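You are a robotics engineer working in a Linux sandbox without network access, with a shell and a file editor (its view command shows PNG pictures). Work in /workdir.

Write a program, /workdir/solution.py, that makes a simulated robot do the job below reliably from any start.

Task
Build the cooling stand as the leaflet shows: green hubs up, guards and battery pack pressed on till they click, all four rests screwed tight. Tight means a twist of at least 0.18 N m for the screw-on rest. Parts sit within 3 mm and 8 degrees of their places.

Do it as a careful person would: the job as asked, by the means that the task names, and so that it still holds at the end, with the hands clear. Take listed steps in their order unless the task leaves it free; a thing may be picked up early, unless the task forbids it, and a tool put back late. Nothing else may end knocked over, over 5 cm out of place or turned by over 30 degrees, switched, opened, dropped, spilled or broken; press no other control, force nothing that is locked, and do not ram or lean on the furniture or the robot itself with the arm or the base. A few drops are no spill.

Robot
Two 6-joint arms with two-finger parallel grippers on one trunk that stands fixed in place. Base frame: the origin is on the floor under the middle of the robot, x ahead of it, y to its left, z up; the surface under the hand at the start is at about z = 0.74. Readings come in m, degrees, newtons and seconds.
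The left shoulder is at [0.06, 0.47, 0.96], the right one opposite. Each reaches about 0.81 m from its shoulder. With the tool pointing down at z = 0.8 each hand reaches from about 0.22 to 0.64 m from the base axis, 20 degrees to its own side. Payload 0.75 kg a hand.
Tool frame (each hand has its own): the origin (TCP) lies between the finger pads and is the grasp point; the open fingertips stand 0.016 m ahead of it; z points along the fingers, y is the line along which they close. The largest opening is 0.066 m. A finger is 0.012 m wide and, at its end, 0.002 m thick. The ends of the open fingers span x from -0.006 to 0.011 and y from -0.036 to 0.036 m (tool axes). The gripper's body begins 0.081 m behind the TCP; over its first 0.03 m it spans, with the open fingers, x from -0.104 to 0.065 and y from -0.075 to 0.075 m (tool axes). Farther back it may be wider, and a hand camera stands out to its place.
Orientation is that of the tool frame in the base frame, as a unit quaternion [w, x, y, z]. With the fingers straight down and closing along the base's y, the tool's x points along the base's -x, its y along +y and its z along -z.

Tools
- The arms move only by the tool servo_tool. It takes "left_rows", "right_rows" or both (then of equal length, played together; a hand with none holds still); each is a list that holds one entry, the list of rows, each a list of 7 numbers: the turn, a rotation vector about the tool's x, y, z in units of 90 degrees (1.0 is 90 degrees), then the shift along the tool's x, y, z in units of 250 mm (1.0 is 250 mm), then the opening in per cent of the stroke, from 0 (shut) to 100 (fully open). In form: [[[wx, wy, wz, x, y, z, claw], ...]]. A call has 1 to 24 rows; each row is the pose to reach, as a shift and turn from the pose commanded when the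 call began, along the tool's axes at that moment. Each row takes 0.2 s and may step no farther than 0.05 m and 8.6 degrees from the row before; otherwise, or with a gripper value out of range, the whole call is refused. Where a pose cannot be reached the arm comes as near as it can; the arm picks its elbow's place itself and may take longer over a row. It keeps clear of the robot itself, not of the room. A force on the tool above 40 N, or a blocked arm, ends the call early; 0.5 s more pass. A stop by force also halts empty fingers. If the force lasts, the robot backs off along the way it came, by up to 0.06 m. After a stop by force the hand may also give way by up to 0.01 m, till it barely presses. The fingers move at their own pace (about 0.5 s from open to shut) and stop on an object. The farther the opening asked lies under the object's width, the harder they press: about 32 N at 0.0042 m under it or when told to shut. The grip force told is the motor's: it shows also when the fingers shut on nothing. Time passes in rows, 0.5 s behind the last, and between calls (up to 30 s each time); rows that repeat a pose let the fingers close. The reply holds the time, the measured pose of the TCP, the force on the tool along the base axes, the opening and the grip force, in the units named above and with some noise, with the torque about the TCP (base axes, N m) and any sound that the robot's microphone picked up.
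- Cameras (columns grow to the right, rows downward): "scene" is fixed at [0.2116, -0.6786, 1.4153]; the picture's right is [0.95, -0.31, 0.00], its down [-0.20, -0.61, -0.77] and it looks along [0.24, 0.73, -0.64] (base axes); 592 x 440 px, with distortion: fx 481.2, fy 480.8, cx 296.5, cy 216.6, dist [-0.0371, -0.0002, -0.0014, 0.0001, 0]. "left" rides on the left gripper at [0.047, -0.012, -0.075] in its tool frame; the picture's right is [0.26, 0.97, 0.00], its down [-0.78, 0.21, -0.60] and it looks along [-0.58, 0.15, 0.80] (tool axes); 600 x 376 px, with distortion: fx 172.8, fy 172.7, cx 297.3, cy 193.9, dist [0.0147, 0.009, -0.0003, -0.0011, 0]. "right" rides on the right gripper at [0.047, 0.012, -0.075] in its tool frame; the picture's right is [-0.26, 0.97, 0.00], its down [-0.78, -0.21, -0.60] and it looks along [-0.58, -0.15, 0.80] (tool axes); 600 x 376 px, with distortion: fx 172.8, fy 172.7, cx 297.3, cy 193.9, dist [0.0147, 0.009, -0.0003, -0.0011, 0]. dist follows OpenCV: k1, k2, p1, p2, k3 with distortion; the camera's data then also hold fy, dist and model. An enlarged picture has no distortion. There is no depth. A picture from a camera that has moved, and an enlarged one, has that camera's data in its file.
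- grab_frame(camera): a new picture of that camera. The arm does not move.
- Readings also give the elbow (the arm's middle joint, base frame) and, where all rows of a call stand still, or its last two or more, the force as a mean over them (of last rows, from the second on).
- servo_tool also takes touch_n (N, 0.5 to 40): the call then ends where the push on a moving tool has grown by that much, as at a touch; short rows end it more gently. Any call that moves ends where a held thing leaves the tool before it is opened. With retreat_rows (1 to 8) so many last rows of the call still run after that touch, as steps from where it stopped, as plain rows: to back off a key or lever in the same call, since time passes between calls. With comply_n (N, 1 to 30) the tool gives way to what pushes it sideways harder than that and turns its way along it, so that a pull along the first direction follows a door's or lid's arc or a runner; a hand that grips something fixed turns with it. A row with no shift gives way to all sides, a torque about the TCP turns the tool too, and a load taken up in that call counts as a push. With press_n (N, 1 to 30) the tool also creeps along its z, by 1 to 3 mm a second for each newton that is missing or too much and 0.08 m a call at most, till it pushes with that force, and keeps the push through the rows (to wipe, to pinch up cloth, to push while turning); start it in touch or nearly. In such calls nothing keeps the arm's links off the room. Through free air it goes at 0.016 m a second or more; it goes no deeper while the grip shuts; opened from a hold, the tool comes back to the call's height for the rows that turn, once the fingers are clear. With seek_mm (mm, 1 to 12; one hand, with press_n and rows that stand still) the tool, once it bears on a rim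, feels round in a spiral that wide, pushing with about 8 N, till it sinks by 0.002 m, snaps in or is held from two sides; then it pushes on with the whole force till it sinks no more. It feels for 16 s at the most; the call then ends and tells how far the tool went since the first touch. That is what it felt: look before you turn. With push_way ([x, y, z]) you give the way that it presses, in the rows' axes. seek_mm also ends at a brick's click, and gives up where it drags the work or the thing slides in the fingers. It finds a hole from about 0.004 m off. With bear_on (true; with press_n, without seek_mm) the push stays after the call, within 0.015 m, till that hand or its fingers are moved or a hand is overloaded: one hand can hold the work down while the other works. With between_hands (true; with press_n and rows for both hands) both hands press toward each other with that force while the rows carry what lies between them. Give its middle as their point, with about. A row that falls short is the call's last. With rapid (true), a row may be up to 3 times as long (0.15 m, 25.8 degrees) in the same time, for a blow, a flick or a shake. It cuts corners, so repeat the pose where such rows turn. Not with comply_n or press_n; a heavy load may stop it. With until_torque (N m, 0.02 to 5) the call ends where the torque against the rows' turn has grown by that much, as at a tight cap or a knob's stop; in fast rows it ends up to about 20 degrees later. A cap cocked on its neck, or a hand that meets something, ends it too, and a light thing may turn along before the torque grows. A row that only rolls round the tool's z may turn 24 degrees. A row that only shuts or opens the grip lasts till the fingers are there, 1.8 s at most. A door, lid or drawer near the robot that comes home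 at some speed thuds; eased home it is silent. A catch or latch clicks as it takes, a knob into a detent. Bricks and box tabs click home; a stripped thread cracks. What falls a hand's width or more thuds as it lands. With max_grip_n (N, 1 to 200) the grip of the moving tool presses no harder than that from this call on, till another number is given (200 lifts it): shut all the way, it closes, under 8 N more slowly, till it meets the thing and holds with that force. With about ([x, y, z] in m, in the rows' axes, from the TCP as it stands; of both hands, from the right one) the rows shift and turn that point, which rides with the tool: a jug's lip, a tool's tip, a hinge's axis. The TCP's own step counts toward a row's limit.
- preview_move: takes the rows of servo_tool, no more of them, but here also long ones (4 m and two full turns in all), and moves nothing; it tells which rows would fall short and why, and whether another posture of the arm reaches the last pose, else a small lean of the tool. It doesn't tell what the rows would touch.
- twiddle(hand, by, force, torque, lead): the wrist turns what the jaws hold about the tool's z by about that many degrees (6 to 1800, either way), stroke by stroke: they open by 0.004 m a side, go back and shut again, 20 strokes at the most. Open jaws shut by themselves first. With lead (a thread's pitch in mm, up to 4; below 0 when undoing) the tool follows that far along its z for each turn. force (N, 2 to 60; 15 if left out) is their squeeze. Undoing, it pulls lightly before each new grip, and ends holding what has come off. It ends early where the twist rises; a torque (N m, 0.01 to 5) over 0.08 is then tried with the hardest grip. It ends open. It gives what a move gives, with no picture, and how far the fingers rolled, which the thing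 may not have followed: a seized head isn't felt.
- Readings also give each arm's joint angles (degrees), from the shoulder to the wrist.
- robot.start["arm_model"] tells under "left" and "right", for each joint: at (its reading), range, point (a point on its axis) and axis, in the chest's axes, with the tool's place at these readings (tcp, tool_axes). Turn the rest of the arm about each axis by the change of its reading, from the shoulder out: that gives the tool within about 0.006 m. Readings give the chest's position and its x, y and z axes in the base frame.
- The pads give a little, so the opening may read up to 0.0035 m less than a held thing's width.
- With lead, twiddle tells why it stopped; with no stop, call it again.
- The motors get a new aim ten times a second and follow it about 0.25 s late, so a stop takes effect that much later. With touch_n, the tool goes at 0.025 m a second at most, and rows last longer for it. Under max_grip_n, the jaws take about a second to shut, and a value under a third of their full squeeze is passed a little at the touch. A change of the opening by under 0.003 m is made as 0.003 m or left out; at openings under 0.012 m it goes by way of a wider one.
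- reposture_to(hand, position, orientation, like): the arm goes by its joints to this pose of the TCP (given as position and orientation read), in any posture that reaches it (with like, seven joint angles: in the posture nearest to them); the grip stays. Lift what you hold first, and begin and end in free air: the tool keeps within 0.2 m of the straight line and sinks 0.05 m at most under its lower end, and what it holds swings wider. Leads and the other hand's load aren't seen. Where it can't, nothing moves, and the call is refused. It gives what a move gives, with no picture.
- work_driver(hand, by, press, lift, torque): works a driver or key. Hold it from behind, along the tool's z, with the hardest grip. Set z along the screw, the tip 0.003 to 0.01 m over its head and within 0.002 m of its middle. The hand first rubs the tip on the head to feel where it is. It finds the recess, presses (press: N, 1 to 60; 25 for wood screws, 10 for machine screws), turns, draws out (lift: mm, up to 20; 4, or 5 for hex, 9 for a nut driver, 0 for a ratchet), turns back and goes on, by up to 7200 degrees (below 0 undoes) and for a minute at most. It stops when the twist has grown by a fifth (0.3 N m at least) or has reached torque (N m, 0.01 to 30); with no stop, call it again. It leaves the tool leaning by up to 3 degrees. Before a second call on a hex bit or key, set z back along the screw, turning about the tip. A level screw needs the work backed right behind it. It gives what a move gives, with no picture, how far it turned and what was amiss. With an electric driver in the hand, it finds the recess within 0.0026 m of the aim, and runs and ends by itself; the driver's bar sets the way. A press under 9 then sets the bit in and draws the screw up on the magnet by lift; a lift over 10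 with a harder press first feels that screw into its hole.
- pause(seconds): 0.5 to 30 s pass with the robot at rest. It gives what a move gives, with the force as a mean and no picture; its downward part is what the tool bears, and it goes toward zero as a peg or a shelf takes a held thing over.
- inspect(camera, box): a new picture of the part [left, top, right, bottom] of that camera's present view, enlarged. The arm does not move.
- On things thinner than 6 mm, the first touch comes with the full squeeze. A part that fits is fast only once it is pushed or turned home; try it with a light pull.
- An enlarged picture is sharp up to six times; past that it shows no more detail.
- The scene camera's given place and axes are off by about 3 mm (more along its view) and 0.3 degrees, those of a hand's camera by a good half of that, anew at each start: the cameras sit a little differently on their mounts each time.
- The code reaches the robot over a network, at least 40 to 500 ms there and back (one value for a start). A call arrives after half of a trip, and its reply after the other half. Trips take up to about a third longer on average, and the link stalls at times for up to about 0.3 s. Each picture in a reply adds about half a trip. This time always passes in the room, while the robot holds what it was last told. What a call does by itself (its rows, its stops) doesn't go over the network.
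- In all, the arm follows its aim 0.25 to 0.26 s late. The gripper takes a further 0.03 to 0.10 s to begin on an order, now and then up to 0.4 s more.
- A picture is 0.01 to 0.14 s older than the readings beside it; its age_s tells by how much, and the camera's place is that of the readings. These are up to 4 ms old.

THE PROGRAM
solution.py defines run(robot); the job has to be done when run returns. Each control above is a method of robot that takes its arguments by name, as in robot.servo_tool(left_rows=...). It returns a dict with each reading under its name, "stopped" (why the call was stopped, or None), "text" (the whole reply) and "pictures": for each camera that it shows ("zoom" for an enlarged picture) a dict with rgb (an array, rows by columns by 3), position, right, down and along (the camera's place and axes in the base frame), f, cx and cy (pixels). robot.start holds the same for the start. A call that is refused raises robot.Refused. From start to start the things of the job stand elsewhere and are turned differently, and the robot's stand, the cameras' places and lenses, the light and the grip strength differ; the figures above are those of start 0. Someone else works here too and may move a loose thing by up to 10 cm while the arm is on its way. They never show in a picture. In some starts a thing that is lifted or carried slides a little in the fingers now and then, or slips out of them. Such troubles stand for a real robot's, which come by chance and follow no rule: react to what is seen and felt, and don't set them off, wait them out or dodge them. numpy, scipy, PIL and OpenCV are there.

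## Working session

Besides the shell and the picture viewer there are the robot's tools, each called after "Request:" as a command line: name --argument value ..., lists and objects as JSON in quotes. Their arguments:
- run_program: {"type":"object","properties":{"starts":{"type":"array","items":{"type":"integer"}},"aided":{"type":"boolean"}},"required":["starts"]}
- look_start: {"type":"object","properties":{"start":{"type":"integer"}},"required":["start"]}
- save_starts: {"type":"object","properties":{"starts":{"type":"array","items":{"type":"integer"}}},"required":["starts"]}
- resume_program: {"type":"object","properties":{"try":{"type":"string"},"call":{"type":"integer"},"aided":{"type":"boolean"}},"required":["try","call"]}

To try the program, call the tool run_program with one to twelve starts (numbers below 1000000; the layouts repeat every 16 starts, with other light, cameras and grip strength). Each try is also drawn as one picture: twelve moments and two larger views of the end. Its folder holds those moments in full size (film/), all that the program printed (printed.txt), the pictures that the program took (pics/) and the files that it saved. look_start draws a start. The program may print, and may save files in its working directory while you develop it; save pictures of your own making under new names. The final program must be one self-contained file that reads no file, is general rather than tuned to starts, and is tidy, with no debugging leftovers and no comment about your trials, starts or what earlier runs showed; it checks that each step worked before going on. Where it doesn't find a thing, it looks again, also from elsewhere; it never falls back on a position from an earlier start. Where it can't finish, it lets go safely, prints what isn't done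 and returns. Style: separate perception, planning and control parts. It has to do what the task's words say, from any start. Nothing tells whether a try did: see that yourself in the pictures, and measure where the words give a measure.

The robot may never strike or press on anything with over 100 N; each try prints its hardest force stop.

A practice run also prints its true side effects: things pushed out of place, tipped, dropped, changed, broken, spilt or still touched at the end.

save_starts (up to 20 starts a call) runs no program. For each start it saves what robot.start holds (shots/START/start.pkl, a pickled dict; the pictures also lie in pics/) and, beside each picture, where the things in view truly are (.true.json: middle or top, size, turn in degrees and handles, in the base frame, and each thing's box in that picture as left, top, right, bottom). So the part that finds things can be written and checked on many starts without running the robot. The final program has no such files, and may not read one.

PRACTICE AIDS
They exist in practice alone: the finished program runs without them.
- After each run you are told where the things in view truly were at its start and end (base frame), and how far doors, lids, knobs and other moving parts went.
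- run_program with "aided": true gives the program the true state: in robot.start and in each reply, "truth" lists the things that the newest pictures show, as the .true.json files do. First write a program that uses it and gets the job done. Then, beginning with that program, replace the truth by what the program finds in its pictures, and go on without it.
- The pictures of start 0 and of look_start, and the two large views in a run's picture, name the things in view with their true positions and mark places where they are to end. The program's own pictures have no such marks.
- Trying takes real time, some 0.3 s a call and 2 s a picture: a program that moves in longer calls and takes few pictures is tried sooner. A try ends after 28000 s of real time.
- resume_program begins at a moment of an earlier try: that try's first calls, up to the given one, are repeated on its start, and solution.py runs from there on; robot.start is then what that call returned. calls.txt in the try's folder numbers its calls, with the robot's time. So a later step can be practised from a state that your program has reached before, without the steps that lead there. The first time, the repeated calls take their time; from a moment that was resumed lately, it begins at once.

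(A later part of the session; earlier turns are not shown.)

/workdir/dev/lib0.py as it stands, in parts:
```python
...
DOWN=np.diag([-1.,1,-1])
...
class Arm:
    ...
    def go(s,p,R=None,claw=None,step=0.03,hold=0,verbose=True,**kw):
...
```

```bash
cd /workdir; cut -c1-600 runs/003_start0/printed.txt; ls runs/003_start0/pics runs/003_start0; head -5 runs/003_start0/calls.txt | cut -c1-300
cat > dev/mont.py <<'EOF'
import sys
from PIL import Image, ImageDraw
out=sys.argv[1]; nc=int(sys.argv[2]); fs=sys.argv[3:]
ims=[Image.open(f).convert('RGB') for f in fs]
w=max(i.width for i in ims); h=max(i.height for i in ims)
W=Image.new('RGB',(w*nc,h*((len(ims)+nc-1)//nc)))
for i,m in enumerate(ims):
    ImageDraw.Draw(m).text((3,3),fs[i].split('/')[-1],fill=(255,255,0))
    W.paste(m,((i%nc)*w,(i//nc)*h))
W.save(out)
EOF
```

```text
/workdir/runs/003_start0
right cmd [ 0.3 -0.3  1. ] err [ 0.  -1.2 -0.3] [ 0.46  0.12 -0.12] f [6.6 4.3 0.9] op 0.0659 t 2.4 stop None [] 1.3s
clock: 2.4
left_position: [0.324, 0.3099, 1.0002]
left_orientation: [-0.005, 0.001, 1.0, 0.003]
left_wrist_force: [0.5, -0.2, -0.1]
left_torque: [-0.02, 0.05, 0.02]
left_opening: 0.0659
left_grip_force: 0.1
left_joint angles: [31.3, -7.7, 0.0, 110.3, 0.0, 78.2, 31.1]
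left_elbow: [0.0759, 0.4601, 1.265]
right_position: [0.3, -0.3012, 0.9997]
right_orientation: [-0.005, -0.002, 1.0, -0.003]
right_wrist_force: [6.6, 4.3, 0.9]
right_torque: [-0.17, 0.14, 0.0]
right_opening: 0.0659
right_grip_force: 0.1
right_joint angles: [35.1, -10.6, 0.0, 113.4, 0.1, 78.0, 34.8]
right_elbow: [0.063, -0.4681, 1.2659]
right joints allow a turn about the tool's z of: [140.0, -210.0]
chest position: [0.0001, -0.0002, 0.9599]
chest axes: [[1.0, 0.0, 0.0], [0.0, 1.0, 0.0], [0.0, 0.0, 1.0]]
dict_keys(['stopped', 'text', 'clock', 'left_position', 'left_orientation', 'left_wrist_force', 'left_torque', 'left_opening', 'left_grip_force', 'left_joint angles', 'left_elbow', 'right_position', 'right_orientation', 'right_wrist_force', 'right_torque', 'right_opening', 'right_grip_force', 'right_joint angles', 'right_elbow', "right joints allow a turn about the tool's z of", 'chest position', 'chest axes', 'truth', 'pictures'])
left cmd [0.47 0.15 0.9 ] err [-0.1  2.9 -1.3] [ 0.34  0.34 -0.11] f [-9.   7.2 -1.7] op 0.0659 t 4.6 stop None [] 1.2s
dict_keys(['stopped', 'text', 'taken', 'truth', 'pictures']) taken
left cmd [0.51 0.13 0.86] err [-0.7  0.8 -0.9] [0.23 0.34 0.11] f [-11.3   8.4  -0.2] op 0.0659 t 6.0 stop None [] 0.7s
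left cmd [0.374 0.165 0.88 ] err [ 0.   0.1 -5.7] [ 0.8   0.92 -0.23] f [ 7.6 -7.5 -1.7] op 0.0659 t 8.0 stop None [] 1.0s
left cmd [0.374 0.165 0.8  ] err [ 2.4 -2.5  5.6] [-0.23 -0.11 -0.11] f [ 1.  -1.4  2.8] op 0.0659 t 9.2 stop None [] 0.7s
left cmd [0.374 0.165 0.88 ] err [-1.7  1.1 -8.8] [ 1.03  1.03 -0.  ] f [ 0.6 -0.7 -5.2] op 0.0659 t 10.6 stop None [] 0.8s
left cmd [0.381 0.272 0.88 ] err [ 1.7 -2.8 -5.9] [0.46 0.92 0.23] f [ 6.9 -5.2 -1.9] op 0.0659 t 12.0 stop None [] 0.8s
left cmd [0.381 0.272 0.8  ] err [ 3.1 -3.7  4.5] [-0.23 -0.23  0.  ] f [1.1 0.4 3. ] op 0.0659 t 13.1 stop None [] 1.4s
left cmd [0.381 0.272 0.88 ] err [-2.  -0.3 -8.1] [0.57 1.15 0.  ] f [-0.2  0.  -5.2] op 0.0659 t 14.5 stop None [] 0.8s
left cmd [0.372 0.379 0.88 ] err [ 0.8 -2.4 -4. ] [-0.    0.92  0.  ] f [ 7.3 -2.3 -2.6] op 0.0659 t 15.9 stop None [] 0.9s
left cmd [0.372 0.379 0.8  ] err [ 5.5 -3.6  3.7] [-0.34 -0.23 -0.11] f [ 1.3 -0.9  2.1] op 0.0659 t 17.1 stop None [] 0.8s
left cmd [0.372 0.379 0.88 ] err [-0.2 -1.6 -5.6] [-0.    1.15 -0.11] f [ 0.   0.1 -5. ] op 0.0659 t 18.5 stop None [] 0.8s
right cmd [ 0.464 -0.24   0.88 ] err [-4.1 -0.6  5.7] [ 0.23 -0.   -0.11] f [-7.9 -4.1 -0.8] op 0.0659 t 20.7 stop None [] 1.4s
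right cmd [ 0.464 -0.24   0.82 ] err [ 0.8  2.8 10.4] [ 0.57 -0.34 -0.  ] f [0.7 0.7 2.9] op 0.0659 t 21.8 stop None [] 0.7s
right cmd [ 0.464 -0.24   0.88 ] err [ -3.6  -1.2 -10.1] [-0.34  1.38 -0.  ] f [ 1.3  1.7 -6.5] op 0.0659 t 23.2 stop None [] 0.8s
right cmd [ 0.378 -0.186  0.88 ] err [-1.9  1.3 -6.8] [-0.34  0.8   0.23] f [ 7.2  6.8 -2. ] op 0.0659 t 24.6 stop None [] 1.1s
right cmd [ 0.378 -0.186  0.82 ] err [0.9 3.8 7.3] [ 0.69 -0.34 -0.  ] f [1.1 0.4 2.8] op 0.0659 t 25.8 stop None [] 0.8s
right cmd [ 0.378 -0.186  0.88 ] err [-4.2 -1.1 -7.8] [-0.34  1.03  0.  ] f [-0.1  0.7 -5.6] op 0.0659 t 27.2 stop None [] 0.7s
right cmd [ 0.39 -0.31  0.88] err [-0.9 -0.1 -3.3] [ 0.11  0.8  -0.11] f [ 7.5  3.8 -1.6] op 0.0659 t 28.8 stop None [] 0.9s
right cmd [ 0.39 -0.31  0.82] err [1.2 0.8 6.6] [ 0.69 -0.34 -0.  ] f [0.7 0.5 3. ] op 0.0659 t 30.0 stop None [] 1.0s
right cmd [ 0.39 -0.31  0.88] err [-3.6 -1.9 -7.1] [0.11 1.03 0.  ] f [ 0.3  0.9 -5.2] op 0.0659 t 31.4 stop None [] 0.8s
{'stopped': None, 'text': 'right hand would fall short: row 1 (row 1: the arm is stretched; short by 0.047 m and 0.0 degrees; no clear posture reaches the last pose from here; it does with the tool turned by [21.0, -21.0, 0.0] degrees about the base axes)', 'right hand would fall short': 'row 1 (row 1: the arm is stretched; short by 0.047 m and 0.0 degrees; no clear posture reaches the last pose from here; it does with the tool turned by [21.0, -21.0, 0.0] degrees about the base axes)', 'truth': [{'name': 'stand plate', 'centre': [0.526, 0.064, 0.784], 'size': [0.31, 0.15, 0.064], 'yaw': -90.0
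runs/003_start0:
calls.txt
film
film.png
pics
printed.txt
solution.py

runs/003_start0/pics:
000_left.json
000_left.png
000_right.json
000_right.png
000_scene.json
000_scene.png
003_left.json
003_left.png
004_zoom.json
004_zoom.png
007_left.json
007_left.png
008_zoom.json
008_zoom.png
009_zoom.json
009_zoom.png
010_zoom.json
010_zoom.png
013_left.json
013_left.png
014_zoom.json
014_zoom.png
019_left.json
019_left.png
020_zoom.json
020_zoom.png
025_left.json
025_left.png
026_zoom.json
026_zoom.png
030_right.json
030_right.png
031_zoom.json
031_zoom.png
036_right.json
036_right.png
037_zoom.json
037_zoom.png
042_right.json
042_right.png
043_zoom.json
043_zoom.png
1 2.4 s servo_tool
2 4.6 s servo_tool
3 4.6 s grab_frame
4 4.8 s inspect
5 6.0 s servo_tool
```

```bash
cd /workdir/runs/003_start0/pics; python3 /workdir/dev/mont.py /workdir/pics/m.png 3 003_left.png 004_zoom.png 007_left.png 008_zoom.png 009_zoom.png 010_zoom.png; python3 /workdir/dev/mont.py /workdir/pics/m2.png 3 013_left.png 014_zoom.png 020_zoom.png 026_zoom.png 030_right.png 031_zoom.png 037_zoom.png 042_right.png 043_zoom.png; cat 009_zoom.json 007_left.json
```

```text
{"position": [0.4637, 0.1189, 0.9347], "right": [-0.2579, 0.9662, 0.0027], "down": [0.7769, 0.2056, 0.5952], "along": [0.5745, 0.1556, -0.8036], "f": 933.8, "cx": 285.0, "cy": 451.7, "age_s": 0.031}{"position": [0.4634, 0.1191, 0.9345], "right": [-0.2579, 0.9662, 0.0035], "down": [0.7773, 0.2053, 0.5947], "along": [0.5738, 0.1562, -0.8039], "f": 172.8, "cx": 297.3, "cy": 193.9, "fy": 172.7, "dist": [0.0147, 0.009, -0.0003, -0.0011, 0], "model": "radial", "age_s": 0.035}
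```

View /workdir/pics/m.png

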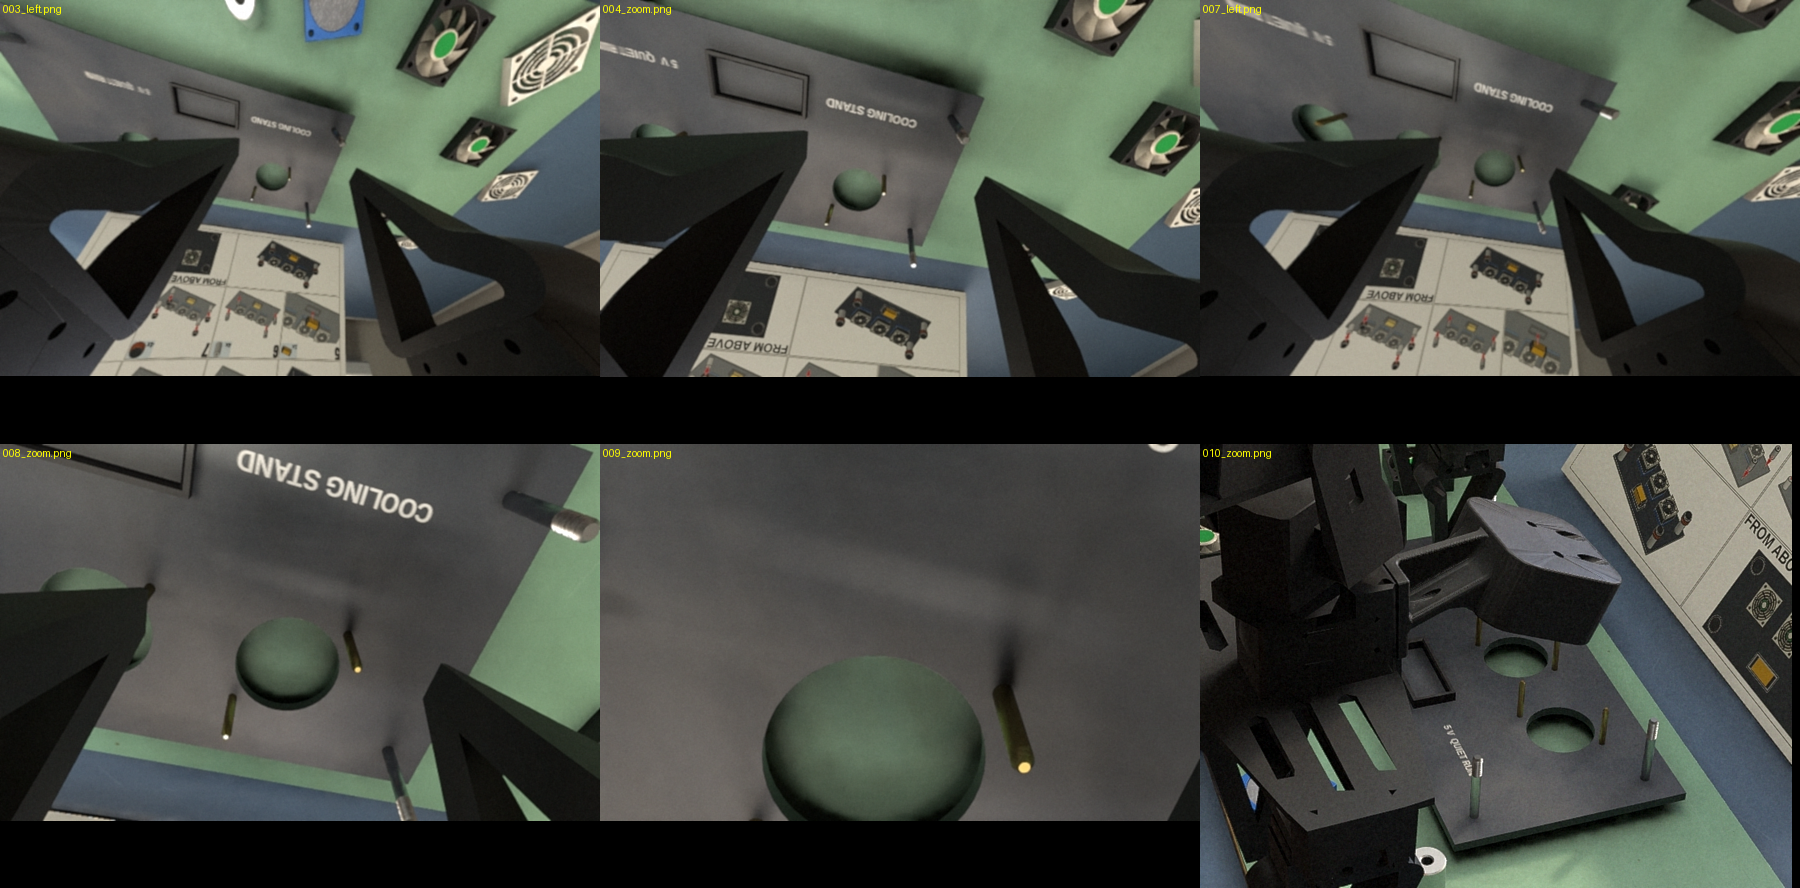

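View /workdir/pics/m2.png

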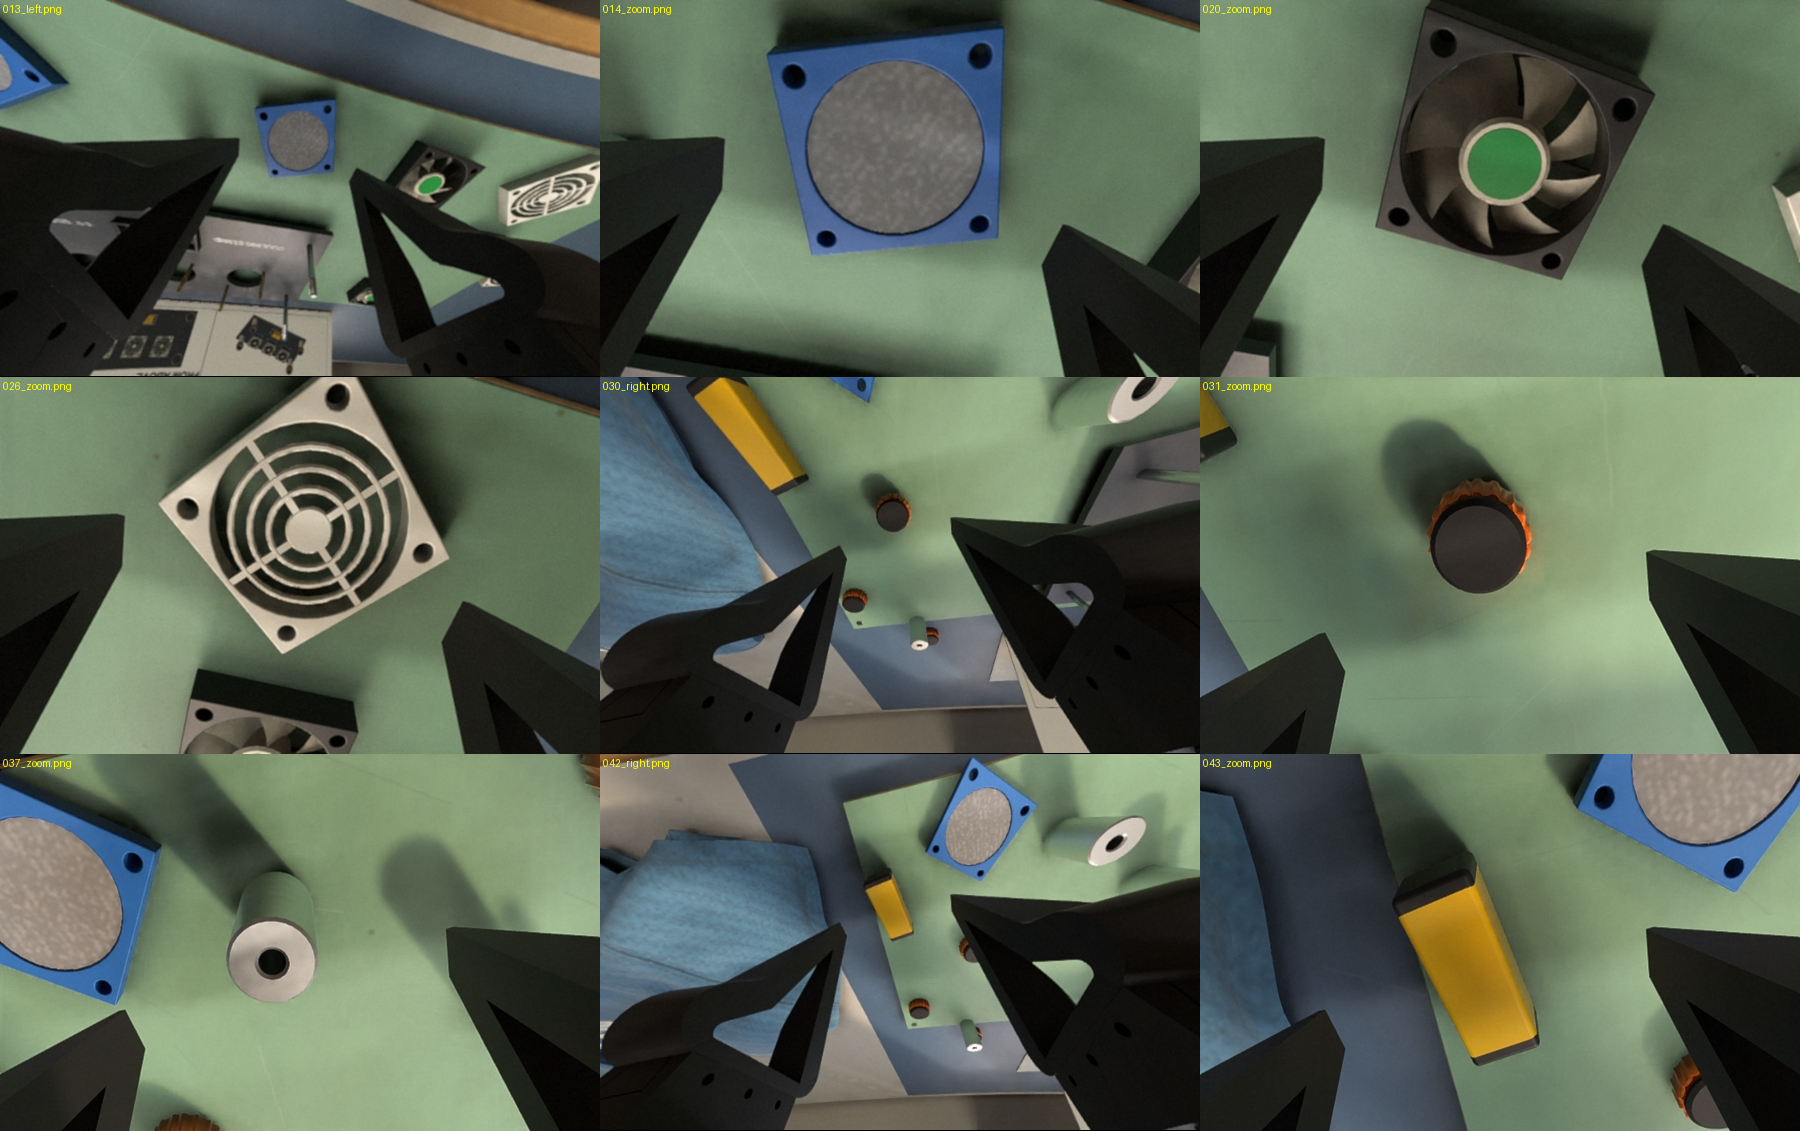

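```bash
cd /workdir; cat dev/lib0.py > solution.py; cat >> solution.py <<'EOF'
def run(robot):
    L=Arm(robot,'left'); R=Arm(robot,'right')
    R.go([0.25,-0.35,1.05]); L.go([0.25,0.35,1.05])
    robot.grab_frame(camera='scene')
    p=robot.start['pictures']['scene']
    def box(X,w):
        d=np.array(X)-p['position']; z=d@p['along']; u=p['cx']+p['f']*(d@p['right'])/z; v=p['cy']+p['f']*(d@p['down'])/z
        h=w*p['f']/z/2
        return [int(u-h),int(v-h*.75),int(u+h),int(v+h*.75)]
    c=robot.start['truth'][0]['centre']
    robot.inspect(camera='scene',box=box(c,0.40))
    robot.inspect(camera='scene',box=box([c[0],c[1]+.08,c[2]],0.22))
    robot.inspect(camera='scene',box=box([c[0],c[1]-.08,c[2]],0.22))
EOF
```

```text
(no output)
```

Request:
run_program --starts '[1,9,11]' --aided true

```text
start 1: the program ran to its end; ended at 6 s after 6 calls; force stops 0; side effects: none; picture: runs/004_start1/film.png
truly, at the start (base frame, m): stand plate middle [0.525, 0.05, 0.784], turned -90.0 degrees; dust filter middle [0.578, 0.314, 0.756], turned 148.0 degrees; quiet case fan middle [0.371, 0.346, 0.759], turned -10.0 degrees; dust filter middle [0.38, 0.05, 0.756], turned -90.0 degrees; quiet case fan middle [0.495, 0.279, 0.759], turned -69.0 degrees; dust filter middle [0.38, -0.045, 0.756], turned -90.0 degrees; quiet case fan middle [0.572, 0.454, 0.758], turned -180.0 degrees; spacer post middle [0.676, -0.257, 0.759], turned 96.0 degrees; spacer post middle [0.52, -0.254, 0.771], turned 101.0 degrees; spacer post middle [0.457, -0.193, 0.771], turned 124.0 degrees; spacer post middle [0.381, -0.265, 0.771], turned -28.0 degrees; finger guard middle [0.36, 0.419, 0.756], turned -84.0 degrees; finger guard middle [0.473, 0.365, 0.756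], turned -12.0 degrees; finger guard middle [0.353, 0.498, 0.744], turned 21.0 degrees; screw-on rest middle [0.361, -0.124, 0.76], turned -100.0 degrees; screw-on rest middle [0.519, -0.164, 0.76], turned -40.0 degrees
truly, at the end (base frame, m): stand plate middle [0.525, 0.05, 0.784], turned -90.0 degrees; dust filter middle [0.578, 0.314, 0.756], turned 148.0 degrees; quiet case fan middle [0.371, 0.346, 0.759], turned -10.0 degrees; dust filter middle [0.38, 0.05, 0.756], turned -90.0 degrees; quiet case fan middle [0.495, 0.279, 0.759], turned -69.0 degrees; dust filter middle [0.38, -0.045, 0.756], turned -90.0 degrees; quiet case fan middle [0.572, 0.454, 0.758], turned -180.0 degrees; spacer post middle [0.676, -0.257, 0.759], turned 96.0 degrees; spacer post middle [0.52, -0.254, 0.771], turned 101.0 degrees; spacer post middle [0.457, -0.193, 0.771], turned 124.0 degrees; spacer post middle [0.381, -0.265, 0.771], turned -28.0 degrees; finger guard middle [0.36, 0.419, 0.756], turned -84.0 degrees; finger guard middle [0.473, 0.365, 0.756], turned -12.0 degrees; finger guard middle [0.353, 0.498, 0.744], turned 21.0 degrees; screw-on rest middle [0.361, -0.124, 0.76], turned -100.0 degrees; screw-on rest middle [0.519, -0.164, 0.76], turned -40.0 degrees
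right cmd [ 0.25 -0.35  1.05] err [2.5 1.3 1. ] [ 0.46 -0.34 -0.  ] f [4.7 2.9 2.7] op 0.066 t 2.7 stop None [] 1.9s
left cmd [0.25 0.35 1.05] err [ 1.7 -1.7  1.3] [0.   0.23 0.  ] f [ 4.3 -3.6  3.8] op 0.066 t 4.3 stop None [] 1.1s

start 9: the program ran to its end; ended at 6 s after 6 calls; force stops 0; side effects: none; picture: runs/004_start9/film.png
truly, at the start (base frame, m): stand plate middle [0.525, 0.05, 0.784], turned -90.0 degrees; dust filter middle [0.392, 0.132, 0.756], turned -118.0 degrees; quiet case fan middle [0.492, 0.371, 0.759], turned -119.0 degrees; dust filter middle [0.4, 0.056, 0.756], turned -94.0 degrees; quiet case fan middle [0.572, 0.36, 0.759], turned -177.0 degrees; dust filter middle [0.383, -0.018, 0.756], turned 160.0 degrees; quiet case fan middle [0.579, 0.254, 0.759], turned 56.0 degrees; spacer post middle [0.653, -0.263, 0.759], turned -31.0 degrees; spacer post middle [0.652, -0.221, 0.75], turned 81.0 degrees; spacer post middle [0.565, -0.268, 0.771], turned 30.0 degrees; spacer post middle [0.447, -0.155, 0.771], turned -153.0 degrees; finger guard middle [0.498, 0.525, 0.744], turned 152.0 degrees; finger guard middle [0.374, 0.358, 0.756], turned -65.0 degrees; finger guard middle [0.707, 0.419, 0.744], turned 159.0 degrees; screw-on rest middle [0.502, -0.164, 0.76], turned -16.0 degrees; screw-on rest middle [0.596, -0.324, 0.76], turned -143.0 degrees
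truly, at the end (base frame, m): stand plate middle [0.525, 0.05, 0.784], turned -90.0 degrees; dust filter middle [0.392, 0.132, 0.756], turned -118.0 degrees; quiet case fan middle [0.492, 0.371, 0.759], turned -119.0 degrees; dust filter middle [0.4, 0.056, 0.756], turned -94.0 degrees; quiet case fan middle [0.572, 0.36, 0.759], turned -177.0 degrees; dust filter middle [0.383, -0.018, 0.756], turned 160.0 degrees; quiet case fan middle [0.579, 0.254, 0.759], turned 56.0 degrees; spacer post middle [0.653, -0.263, 0.759], turned -31.0 degrees; spacer post middle [0.652, -0.221, 0.75], turned 81.0 degrees; spacer post middle [0.565, -0.268, 0.771], turned 30.0 degrees; spacer post middle [0.447, -0.155, 0.771], turned -153.0 degrees; finger guard middle [0.498, 0.525, 0.744], turned 152.0 degrees; finger guard middle [0.374, 0.358, 0.756], turned -65.0 degrees; finger guard middle [0.707, 0.419, 0.744], turned 159.0 degrees; screw-on rest middle [0.502, -0.164, 0.76], turned -16.0 degrees; screw-on rest middle [0.596, -0.324, 0.76], turned -143.0 degrees
right cmd [ 0.25 -0.35  1.05] err [ 0.6  2.9 -0.9] [ 0.57  0.   -0.  ] f [4.5 2.9 2.2] op 0.066 t 2.8 stop None [] 2.0s
left cmd [0.25 0.35 1.05] err [ 2.1 -2.   0.3] [-0.12 -0.34 -0.12] f [ 5.9 -3.9  1.7] op 0.066 t 5.0 stop None [] 1.5s

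start 11: the program ran to its end; ended at 7 s after 6 calls; force stops 0; side effects: none; picture: runs/004_start11/film.png
truly, at the start (base frame, m): stand plate middle [0.525, 0.05, 0.784], turned -90.0 degrees; dust filter middle [0.385, 0.205, 0.756], turned 126.0 degrees; quiet case fan middle [0.46, 0.363, 0.759], turned 119.0 degrees; dust filter middle [0.367, 0.067, 0.756], turned -179.0 degrees; quiet case fan middle [0.365, 0.301, 0.759], turned 136.0 degrees; dust filter middle [0.38, -0.045, 0.756], turned -90.0 degrees; quiet case fan middle [0.463, 0.458, 0.757], turned -64.0 degrees; spacer post middle [0.407, -0.096, 0.771], turned -88.0 degrees; spacer post middle [0.466, -0.259, 0.771], turned 140.0 degrees; spacer post middle [0.539, -0.132, 0.771], turned 36.0 degrees; spacer post middle [0.451, -0.322, 0.771], turned -109.0 degrees; finger guard middle [0.385, 0.385, 0.756], turned -90.0 degrees; finger guard middle [0.579, 0.459, 0.754], turned 11.0 degrees; finger guard middle [0.577, 0.253, 0.756], turned -144.0 degrees; screw-on rest middle [0.56, -0.345, 0.76], turned -127.0 degrees; screw-on rest middle [0.373, -0.262, 0.76], turned -52.0 degrees
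truly, at the end (base frame, m): stand plate middle [0.525, 0.05, 0.784], turned -90.0 degrees; dust filter middle [0.385, 0.205, 0.756], turned 126.0 degrees; quiet case fan middle [0.46, 0.363, 0.759], turned 119.0 degrees; dust filter middle [0.367, 0.067, 0.756], turned -179.0 degrees; quiet case fan middle [0.365, 0.301, 0.759], turned 136.0 degrees; dust filter middle [0.38, -0.045, 0.756], turned -90.0 degrees; quiet case fan middle [0.463, 0.458, 0.757], turned -64.0 degrees; spacer post middle [0.407, -0.096, 0.771], turned -88.0 degrees; spacer post middle [0.466, -0.259, 0.771], turned 140.0 degrees; spacer post middle [0.539, -0.132, 0.771], turned 36.0 degrees; spacer post middle [0.451, -0.322, 0.771], turned -109.0 degrees; finger guard middle [0.385, 0.385, 0.756], turned -90.0 degrees; finger guard middle [0.579, 0.459, 0.754], turned 11.0 degrees; finger guard middle [0.577, 0.253, 0.756], turned -144.0 degrees; screw-on rest middle [0.56, -0.345, 0.76], turned -127.0 degrees; screw-on rest middle [0.373, -0.262, 0.76], turned -52.0 degrees
right cmd [ 0.25 -0.35  1.05] err [1.5 1.5 0.5] [ 0.46 -0.23 -0.  ] f [5.1 3.1 1.9] op 0.0661 t 2.7 stop None [] 1.8s
left cmd [0.25 0.35 1.05] err [ 0.1 -4.1  1. ] [-0.57 -0.23  0.  ] f [ 4.5 -3.3  1.6] op 0.0661 t 4.8 stop None [] 1.6s
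```

```bash
cd /workdir/runs; python3 /workdir/dev/mont.py /workdir/pics/m.png 3 004_start1/pics/00[456]_zoom.png 004_start9/pics/00[456]_zoom.png 004_start11/pics/00[456]_zoom.png
```

```text
(no output)
```

View /workdir/pics/m.png

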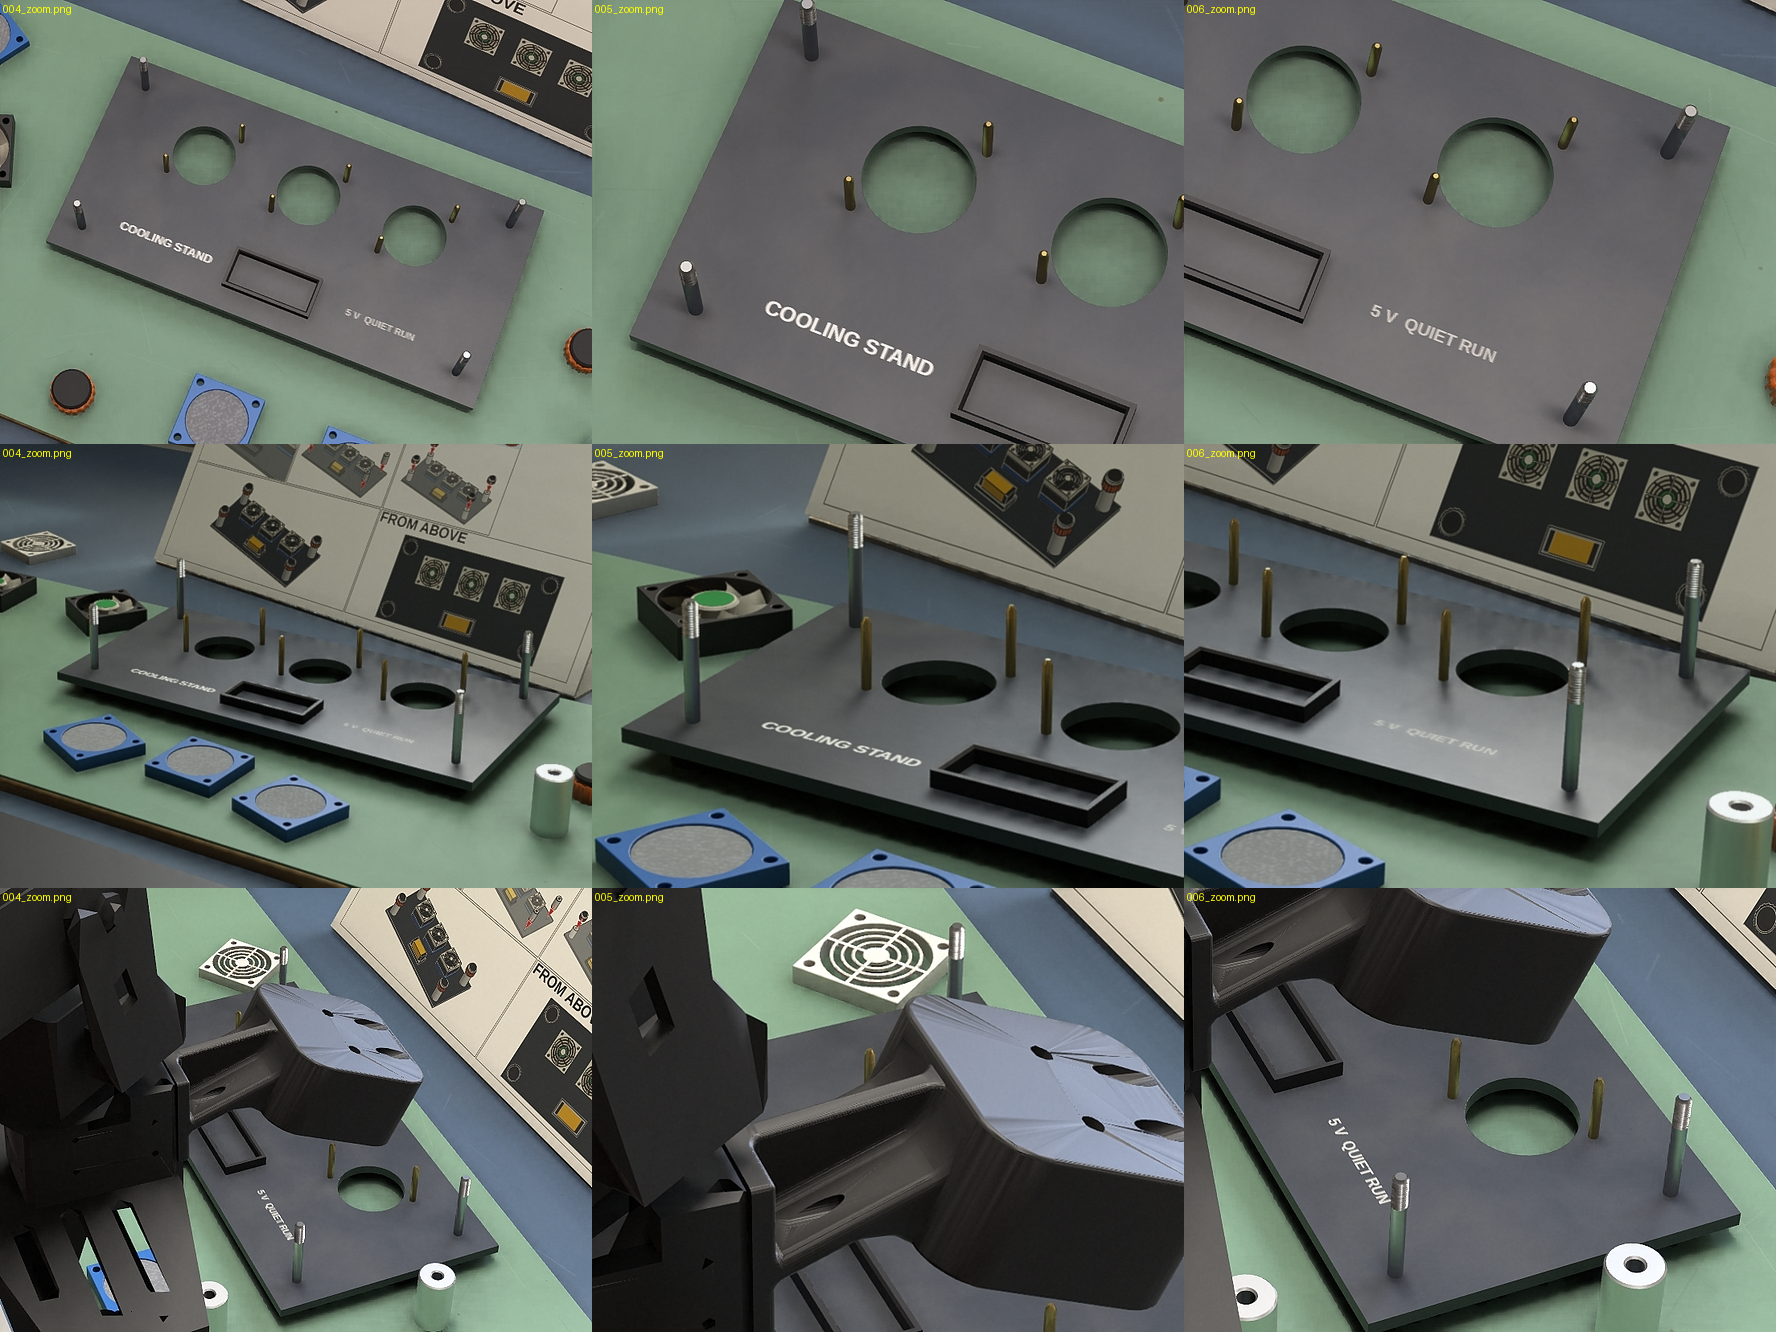

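```bash
cd /workdir; cat > dev/meas0.py <<'EOF'
import json,numpy as np
def cam(f):
    c=json.load(open(f)); return c
def ray(c,u,v):
    d=np.array(c['right'])*(u-c['cx'])/c['f']+np.array(c['down'])*(v-c['cy'])/c['f']+np.array(c['along']); return np.array(c['position']),d
def onz(c,u,v,z):
    p,d=ray(c,u,v); return p+d*(z-p[2])/d[2]
def tri(*rs):
    A=0;b=0
    for p,d in rs:
        d=d/np.linalg.norm(d); M=np.eye(3)-np.outer(d,d); A=A+M;b=b+M@p
    return np.linalg.solve(A,b)
a=cam('runs/004_start1/pics/004_zoom.json');a5=cam('runs/004_start1/pics/005_zoom.json');a6=cam('runs/004_start1/pics/006_zoom.json')
b=cam('runs/004_start9/pics/004_zoom.json');b5=cam('runs/004_start9/pics/005_zoom.json');b6=cam('runs/004_start9/pics/006_zoom.json')
P=lambda n,x:print(n,((x-[.525,.05,.752])*1000).round(1))
P('NL corner',tri(ray(a5,631-592,338),ray(b5,622-592,729-444)))
P('NR corner',tri(ray(a,472,408),ray(b6,1597-1184,823-444)))
P('FR corner',tri(ray(a6,1729-1184,127),ray(b6,1749-1184,674-444)))
P('FL corner',onz(a,132,56,0.764))
P('NL stud top',tri(ray(a5,686-592,267),ray(b5,691-592,600-444)))
P('NL stud base',tri(ray(a5,696-592,309),ray(b5,692-592,720-444)))
P('FL stud top',tri(ray(a5,807-592,4),ray(b5,855-592,514-444)))
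P('FL stud base',tri(ray(a5,811-592,55),ray(b5,855-592,625-444)))
P('NR stud top',tri(ray(a6,1590-1184,388),ray(b6,1578-1184,664-444)))
P('FR stud top',tri(ray(a6,1690-1184,111),ray(b6,1695-1184,561-444)))
P('pin1n top',tri(ray(a5,848-592,178),ray(b5,866-592,617-444)))
P('pin1n base',tri(ray(a5,850-592,206),ray(b5,867-592,688-444)))
P('pin1f top',tri(ray(a5,988-592,124),ray(b5,1012-592,605-444)))
P('pin2n top',tri(ray(a5,1044-592,253),ray(b5,1047-592,659-444)))
P('pin2f top',tri(ray(a6,1377-1184,45),ray(b6,1403-1184,556-444)))
P('pin3n top',tri(ray(a6,1435-1184,175),ray(b6,1446-1184,609-444)))
P('pin3f top',tri(ray(a6,1574-1184,119),ray(b6,1586-1184,597-444)))
P('hole1',tri(ray(a5,919-592,179.5),ray(b5,939-592,682-444)))
P('hole1 l',onz(a5,861-592,179.5,.764));P('hole1 r',onz(a5,977-592,179.5,.764))
P('hole3',tri(ray(a6,1495-1184,172),ray(b6,1513-1184,672-444)))
P('holder NL',tri(ray(a5,951-592,413),ray(b5,931-592,772-444)))
P('holder FL',tri(ray(a5,980-592,345),ray(b5,977-592,745-444)))
P('holder FR',tri(ray(a5,1136-592,404),ray(b5,1127-592,782-444)))
P('holder NR',tri(ray(a6,1304-1184,317),ray(b5,1088-592,813-444)))
EOF
python3 dev/meas0.py
```

```text
NL corner [-71.9 153.4  17.6]
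NR corner [ -71.8 -154.7   19. ]
FR corner [  78.1 -154.9   18. ]
FL corner [ 79.9 157.2  12. ]
NL stud top [-52.4 135.3  65.8]
NL stud base [-52.6 135.4  18.4]
FL stud top [ 59.6 135.7  65.7]
FL stud base [ 59.3 135.7  18.9]
NR stud top [ -53.4 -136.5   67.4]
FR stud top [  58.4 -136.1   67.7]
pin1n top [ 7.7 97.8 47.4]
pin1n base [ 7.6 97.4 18.7]
pin1f top [47.3 57.5 47.8]
pin2n top [ 7.3 19.7 47.9]
pin2f top [ 47.1 -20.2  48.2]
pin3n top [  7.1 -58.2  48.3]
pin3f top [ 47.1 -98.3  48.4]
hole1 [27.3 77.3 18.7]
hole1 l [ 20.1 100.8  12. ]
hole1 r [36.9 59.5 12. ]
hole3 [ 27.  -78.5  19.5]
holder NL [-55.8  30.5  24.4]
holder FL [-26.7  29.8  24. ]
holder FR [-27.  -31.6  24.9]
holder NR [-55.  -31.7  24.2]
```

```bash
cd /workdir; cat dev/lib0.py > solution.py; cat >> solution.py <<'EOF'
def run(robot):
    L=Arm(robot,'left'); R=Arm(robot,'right')
    R.go([0.25,-0.35,1.05]); L.go([0.525,0.25,0.88],DOWN,claw=0)
    L.go([0.525,0.25,0.81])
    r=L.go([0.525,0.25,0.75],touch_n=6); print(r['text'])
    robot.inspect(camera='scene',box=[270,110,400,280])
    L.cp=L.p.copy(); L.cR=L.R.copy()
    z=L.p[2]
    r=L.go([0.525,0.25,z+0.008])
    for i in range(8):
        r=L.go([0.525,0.245-0.005*i,z+0.008],hold=2)
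        if r['stopped']: break
    r=robot.inspect(camera='scene',box=[270,110,400,280]); print(r['truth'][0])
    L.go([0.525,0.25,0.88])
EOF
```

```text
(no output)
```

Request:
run_program --starts '[0]' --aided true

```text
start 0: the program ran to its end; ended at 21 s after 16 calls; force stops 0; side effects: none; picture: runs/005_start0/film.png
truly, at the start (base frame, m): stand plate middle [0.526, 0.064, 0.784], turned -90.0 degrees; dust filter middle [0.374, 0.165, 0.756], turned -71.0 degrees; quiet case fan middle [0.381, 0.272, 0.759], turned 85.0 degrees; dust filter middle [0.367, -0.004, 0.756], turned 32.0 degrees; quiet case fan middle [0.449, 0.383, 0.759], turned -2.0 degrees; dust filter middle [0.361, -0.247, 0.756], turned 145.0 degrees; quiet case fan middle [0.569, 0.324, 0.759], turned 82.0 degrees; spacer post middle [0.398, 0.098, 0.771], turned 119.0 degrees; spacer post middle [0.378, -0.186, 0.771], turned -129.0 degrees; spacer post middle [0.624, -0.239, 0.771], turned -101.0 degrees; spacer post middle [0.423, -0.117, 0.771], turned 74.0 degrees; finger guard middle [0.372, 0.379, 0.756], turned 138.0 degrees; finger guard middle [0.497, 0.503, 0.744], turned 112.0 degrees; finger guard middle [0.64, 0.437, 0.755], turned -18.0 degrees; screw-on rest middle [0.464, -0.24, 0.76], turned 28.0 degrees; screw-on rest middle [0.561, -0.309, 0.76], turned -27.0 degrees
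truly, at the end (base frame, m): stand plate middle [0.526, 0.064, 0.784], turned -90.0 degrees; dust filter middle [0.374, 0.165, 0.756], turned -71.0 degrees; quiet case fan middle [0.381, 0.272, 0.759], turned 85.0 degrees; dust filter middle [0.367, -0.004, 0.756], turned 32.0 degrees; quiet case fan middle [0.449, 0.383, 0.759], turned -2.0 degrees; dust filter middle [0.361, -0.247, 0.756], turned 145.0 degrees; quiet case fan middle [0.569, 0.324, 0.759], turned 82.0 degrees; spacer post middle [0.398, 0.098, 0.771], turned 119.0 degrees; spacer post middle [0.378, -0.186, 0.771], turned -129.0 degrees; spacer post middle [0.624, -0.239, 0.771], turned -101.0 degrees; spacer post middle [0.423, -0.117, 0.771], turned 74.0 degrees; finger guard middle [0.372, 0.379, 0.756], turned 138.0 degrees; finger guard middle [0.497, 0.503, 0.744], turned 112.0 degrees; finger guard middle [0.64, 0.437, 0.755], turned -18.0 degrees; screw-on rest middle [0.464, -0.24, 0.76], turned 28.0 degrees; screw-on rest middle [0.561, -0.309, 0.76], turned -27.0 degrees
0.9  3. ] op 0.0 t 9.3 stop stopped in row 3 (left hand): the force on the tool changed by as much as was asked; the commanded pose now lies on the row's line, as far along as the tool got [] 5.1s
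clock: 9.3
left_position: [0.5262, 0.248, 0.7684]
left_orientation: [0.0, -0.001, 1.0, 0.0]
left_wrist_force: [1.9, -0.9, 3.0]
left_torque: [-0.05, 0.06, 0.05]
left_opening: 0.0
left_grip_force: 25.4
left_joint angles: [25.5, 46.7, 0.0, 74.3, 0.0, 59.1, 25.5]
left_elbow: [0.2942, 0.3579, 1.1218]
right_position: [0.2504, -0.3501, 1.048]
right_orientation: [-0.004, -0.002, 1.0, -0.002]
right_wrist_force: [0.7, 0.4, 0.7]
right_torque: [-0.07, 0.11, 0.0]
right_opening: 0.0659
right_grip_force: 0.1
right_joint angles: [32.2, -25.1, 0.0, 116.9, 0.1, 88.7, 31.9]
right_elbow: [-0.002, -0.5091, 1.2569]
left joints allow a turn about the tool's z of: [200.0, -150.0]
chest position: [-0.0, -0.0002, 0.9599]
chest axes: [[1.0, 0.0, 0.0001], [0.0, 1.0, 0.0], [-0.0001, 0.0, 1.0]]
stopped in row 3 (left hand): the force on the tool changed by as much as was asked; the commanded pose now lies on the row's line, as far along as the tool got
left cmd [0.525  0.25   0.7764] err [-1.8 -0.7 -7.9] [ 0.23  0.34 -0.  ] f [11.4 -5.3 -5.4] op 0.0 t 10.2 stop None [] 4.2s
left cmd [0.525  0.245  0.7764] err [-3.9  1.6 -6.8] [ 0.46  0.57 -0.  ] f [-1.8  1.7 -3.5] op 0.0 t 11.3 stop None [] 2.2s
left cmd [0.525  0.24   0.7764] err [-1.3  1.  -2.8] [0.11 0.   0.  ] f [-6.5  2.8 -0.8] op 0.0 t 12.5 stop None [] 0.9s
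left cmd [0.525  0.235  0.7764] err [-1.1  1.2 -0.3] [ 0.   -0.23 -0.  ] f [-7.7  3.6  1.2] op 0.0 t 13.7 stop None [] 1.0s
left cmd [0.525  0.23   0.7764] err [-0.3 -0.4  3. ] [-0.11 -0.46 -0.  ] f [-9.4  4.   2.2] op 0.0 t 14.9 stop None [] 1.0s
left cmd [0.525  0.225  0.7764] err [ 0.4 -0.6  2.6] [-0.11 -0.46 -0.  ] f [-9.1  5.   1.5] op 0.0 t 16.1 stop None [] 1.0s
left cmd [0.525  0.22   0.7764] err [1.2 0.8 3.5] [-0.11 -0.46  0.11] f [-9.9  5.5  2.4] op 0.0 t 17.2 stop None [] 1.3s
left cmd [0.525  0.215  0.7764] err [1.4 4.9 3.4] [ 0.11 -0.34  0.23] f [-11.8   7.3   4.1] op 0.0 t 18.4 stop None [] 2.9s
left cmd [0.525  0.21   0.7764] err [1.7 9.7 3.2] [0.46 0.   0.23] f [-14.9   9.5   5.9] op 0.0 t 19.6 stop None [] 4.0s
{'name': 'stand plate', 'centre': [0.526, 0.064, 0.784], 'size': [0.31, 0.15, 0.064], 'yaw': -90.0, 'tilt': 0, 'foot_top_z': [0.752, 0.816]}
left cmd [0.525 0.25  0.88 ] err [ 0.1  2.1 -7.5] [0.57 0.46 0.11] f [ 8.3 -3.7 -4.1] op 0.0 t 21.1 stop None [] 3.1s
```

```bash
cd /workdir; cat dev/lib0.py > solution.py; cat >> solution.py <<'EOF'
def run(robot):
    L=Arm(robot,'left'); R=Arm(robot,'right')
    L.cp=np.array([0.525,0.21,0.7764]); L.cR=DOWN; L.claw=0
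    for i in range(1,5):
        r=L.go([0.525,0.21-0.007*i,0.7764],hold=2)
        if r['stopped']: break
    r=robot.inspect(camera='scene',box=[270,110,400,280]); print(r['truth'][0])
    L.go([0.525,0.25,0.78]);L.go([0.525,0.25,0.88])
EOF
cat runs/005_start0/calls.txt
```

```text
1 2.8 s servo_tool
2 5.2 s servo_tool
3 6.3 s servo_tool
4 9.3 s servo_tool
5 9.3 s inspect
6 10.2 s servo_tool
7 11.3 s servo_tool
8 12.5 s servo_tool
9 13.7 s servo_tool
10 14.9 s servo_tool
11 16.1 s servo_tool
12 17.2 s servo_tool
13 18.4 s servo_tool
14 19.6 s servo_tool
15 19.7 s inspect
16 21.1 s servo_tool
```

Request:
resume_program --try "005_start0" --call 14 --aided true

```text
start 0: the program ran to its end; ended at 27 s after 7 calls; force stops 0; side effects: none; picture: runs/006_start0/film.png
truly, at the start (base frame, m): stand plate middle [0.526, 0.064, 0.784], turned -90.0 degrees; dust filter middle [0.374, 0.165, 0.756], turned -71.0 degrees; quiet case fan middle [0.381, 0.272, 0.759], turned 85.0 degrees; dust filter middle [0.367, -0.004, 0.756], turned 32.0 degrees; quiet case fan middle [0.449, 0.383, 0.759], turned -2.0 degrees; dust filter middle [0.361, -0.247, 0.756], turned 145.0 degrees; quiet case fan middle [0.569, 0.324, 0.759], turned 82.0 degrees; spacer post middle [0.398, 0.098, 0.771], turned 119.0 degrees; spacer post middle [0.378, -0.186, 0.771], turned -129.0 degrees; spacer post middle [0.624, -0.239, 0.771], turned -101.0 degrees; spacer post middle [0.423, -0.117, 0.771], turned 74.0 degrees; finger guard middle [0.372, 0.379, 0.756], turned 138.0 degrees; finger guard middle [0.497, 0.503, 0.744], turned 112.0 degrees; finger guard middle [0.64, 0.437, 0.755], turned -18.0 degrees; screw-on rest middle [0.464, -0.24, 0.76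], turned 28.0 degrees; screw-on rest middle [0.561, -0.309, 0.76], turned -27.0 degrees
truly, at the end (base frame, m): stand plate middle [0.53, 0.059, 0.784], turned -92.0 degrees; dust filter middle [0.374, 0.165, 0.756], turned -71.0 degrees; quiet case fan middle [0.381, 0.272, 0.759], turned 85.0 degrees; dust filter middle [0.367, -0.005, 0.756], turned 32.0 degrees; quiet case fan middle [0.45, 0.383, 0.759], turned -2.0 degrees; dust filter middle [0.361, -0.248, 0.756], turned 145.0 degrees; quiet case fan middle [0.569, 0.324, 0.759], turned 82.0 degrees; spacer post middle [0.399, 0.098, 0.771], turned 119.0 degrees; spacer post middle [0.378, -0.186, 0.771], turned -129.0 degrees; spacer post middle [0.624, -0.239, 0.771], turned -101.0 degrees; spacer post middle [0.423, -0.117, 0.771], turned 74.0 degrees; finger guard middle [0.373, 0.379, 0.756], turned 138.0 degrees; finger guard middle [0.497, 0.503, 0.744], turned 112.0 degrees; finger guard middle [0.64, 0.437, 0.755], turned -18.0 degrees; screw-on rest middle [0.464, -0.24, 0.76], turned 28.0 degrees; screw-on rest middle [0.561, -0.309, 0.76], turned -27.0 degrees
left cmd [0.525  0.203  0.7764] err [ 2.  16.5  3.2] [0.92 0.57 0.46] f [-19.   14.5   9.2] op 0.0 t 20.8 stop None [] 5.3s
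left cmd [0.525  0.196  0.7764] err [ 6.5 21.5  4. ] [1.15 0.46 1.26] f [-17.2  14.    8.1] op 0.0 t 21.9 stop None [] 5.3s
left cmd [0.525  0.189  0.7764] err [ 8.5 27.1  4.1] [1.15 0.46 1.49] f [-18.   15.9   8.9] op 0.0 t 23.1 stop None [] 5.6s
left cmd [0.525  0.182  0.7764] err [12.4 31.2  4.6] [1.15 0.34 1.95] f [-16.8  17.1  10. ] op 0.0 t 24.3 stop None [] 5.7s
{'name': 'stand plate', 'centre': [0.53, 0.059, 0.784], 'size': [0.31, 0.15, 0.064], 'yaw': -92.0, 'tilt': 0, 'foot_top_z': [0.752, 0.816]}
left cmd [0.525 0.25  0.78 ] err [-1.5  1.7 -8.5] [0.46 1.03 0.57] f [11.4 -5.8 -4.9] op 0.0 t 25.6 stop None [] 3.6s
left cmd [0.525 0.25  0.88 ] err [ -2.6  -0.1 -11.1] [0.57 1.15 0.34] f [ 1.4 -1.  -4.9] op 0.0 t 27.0 stop None [] 1.1s
```

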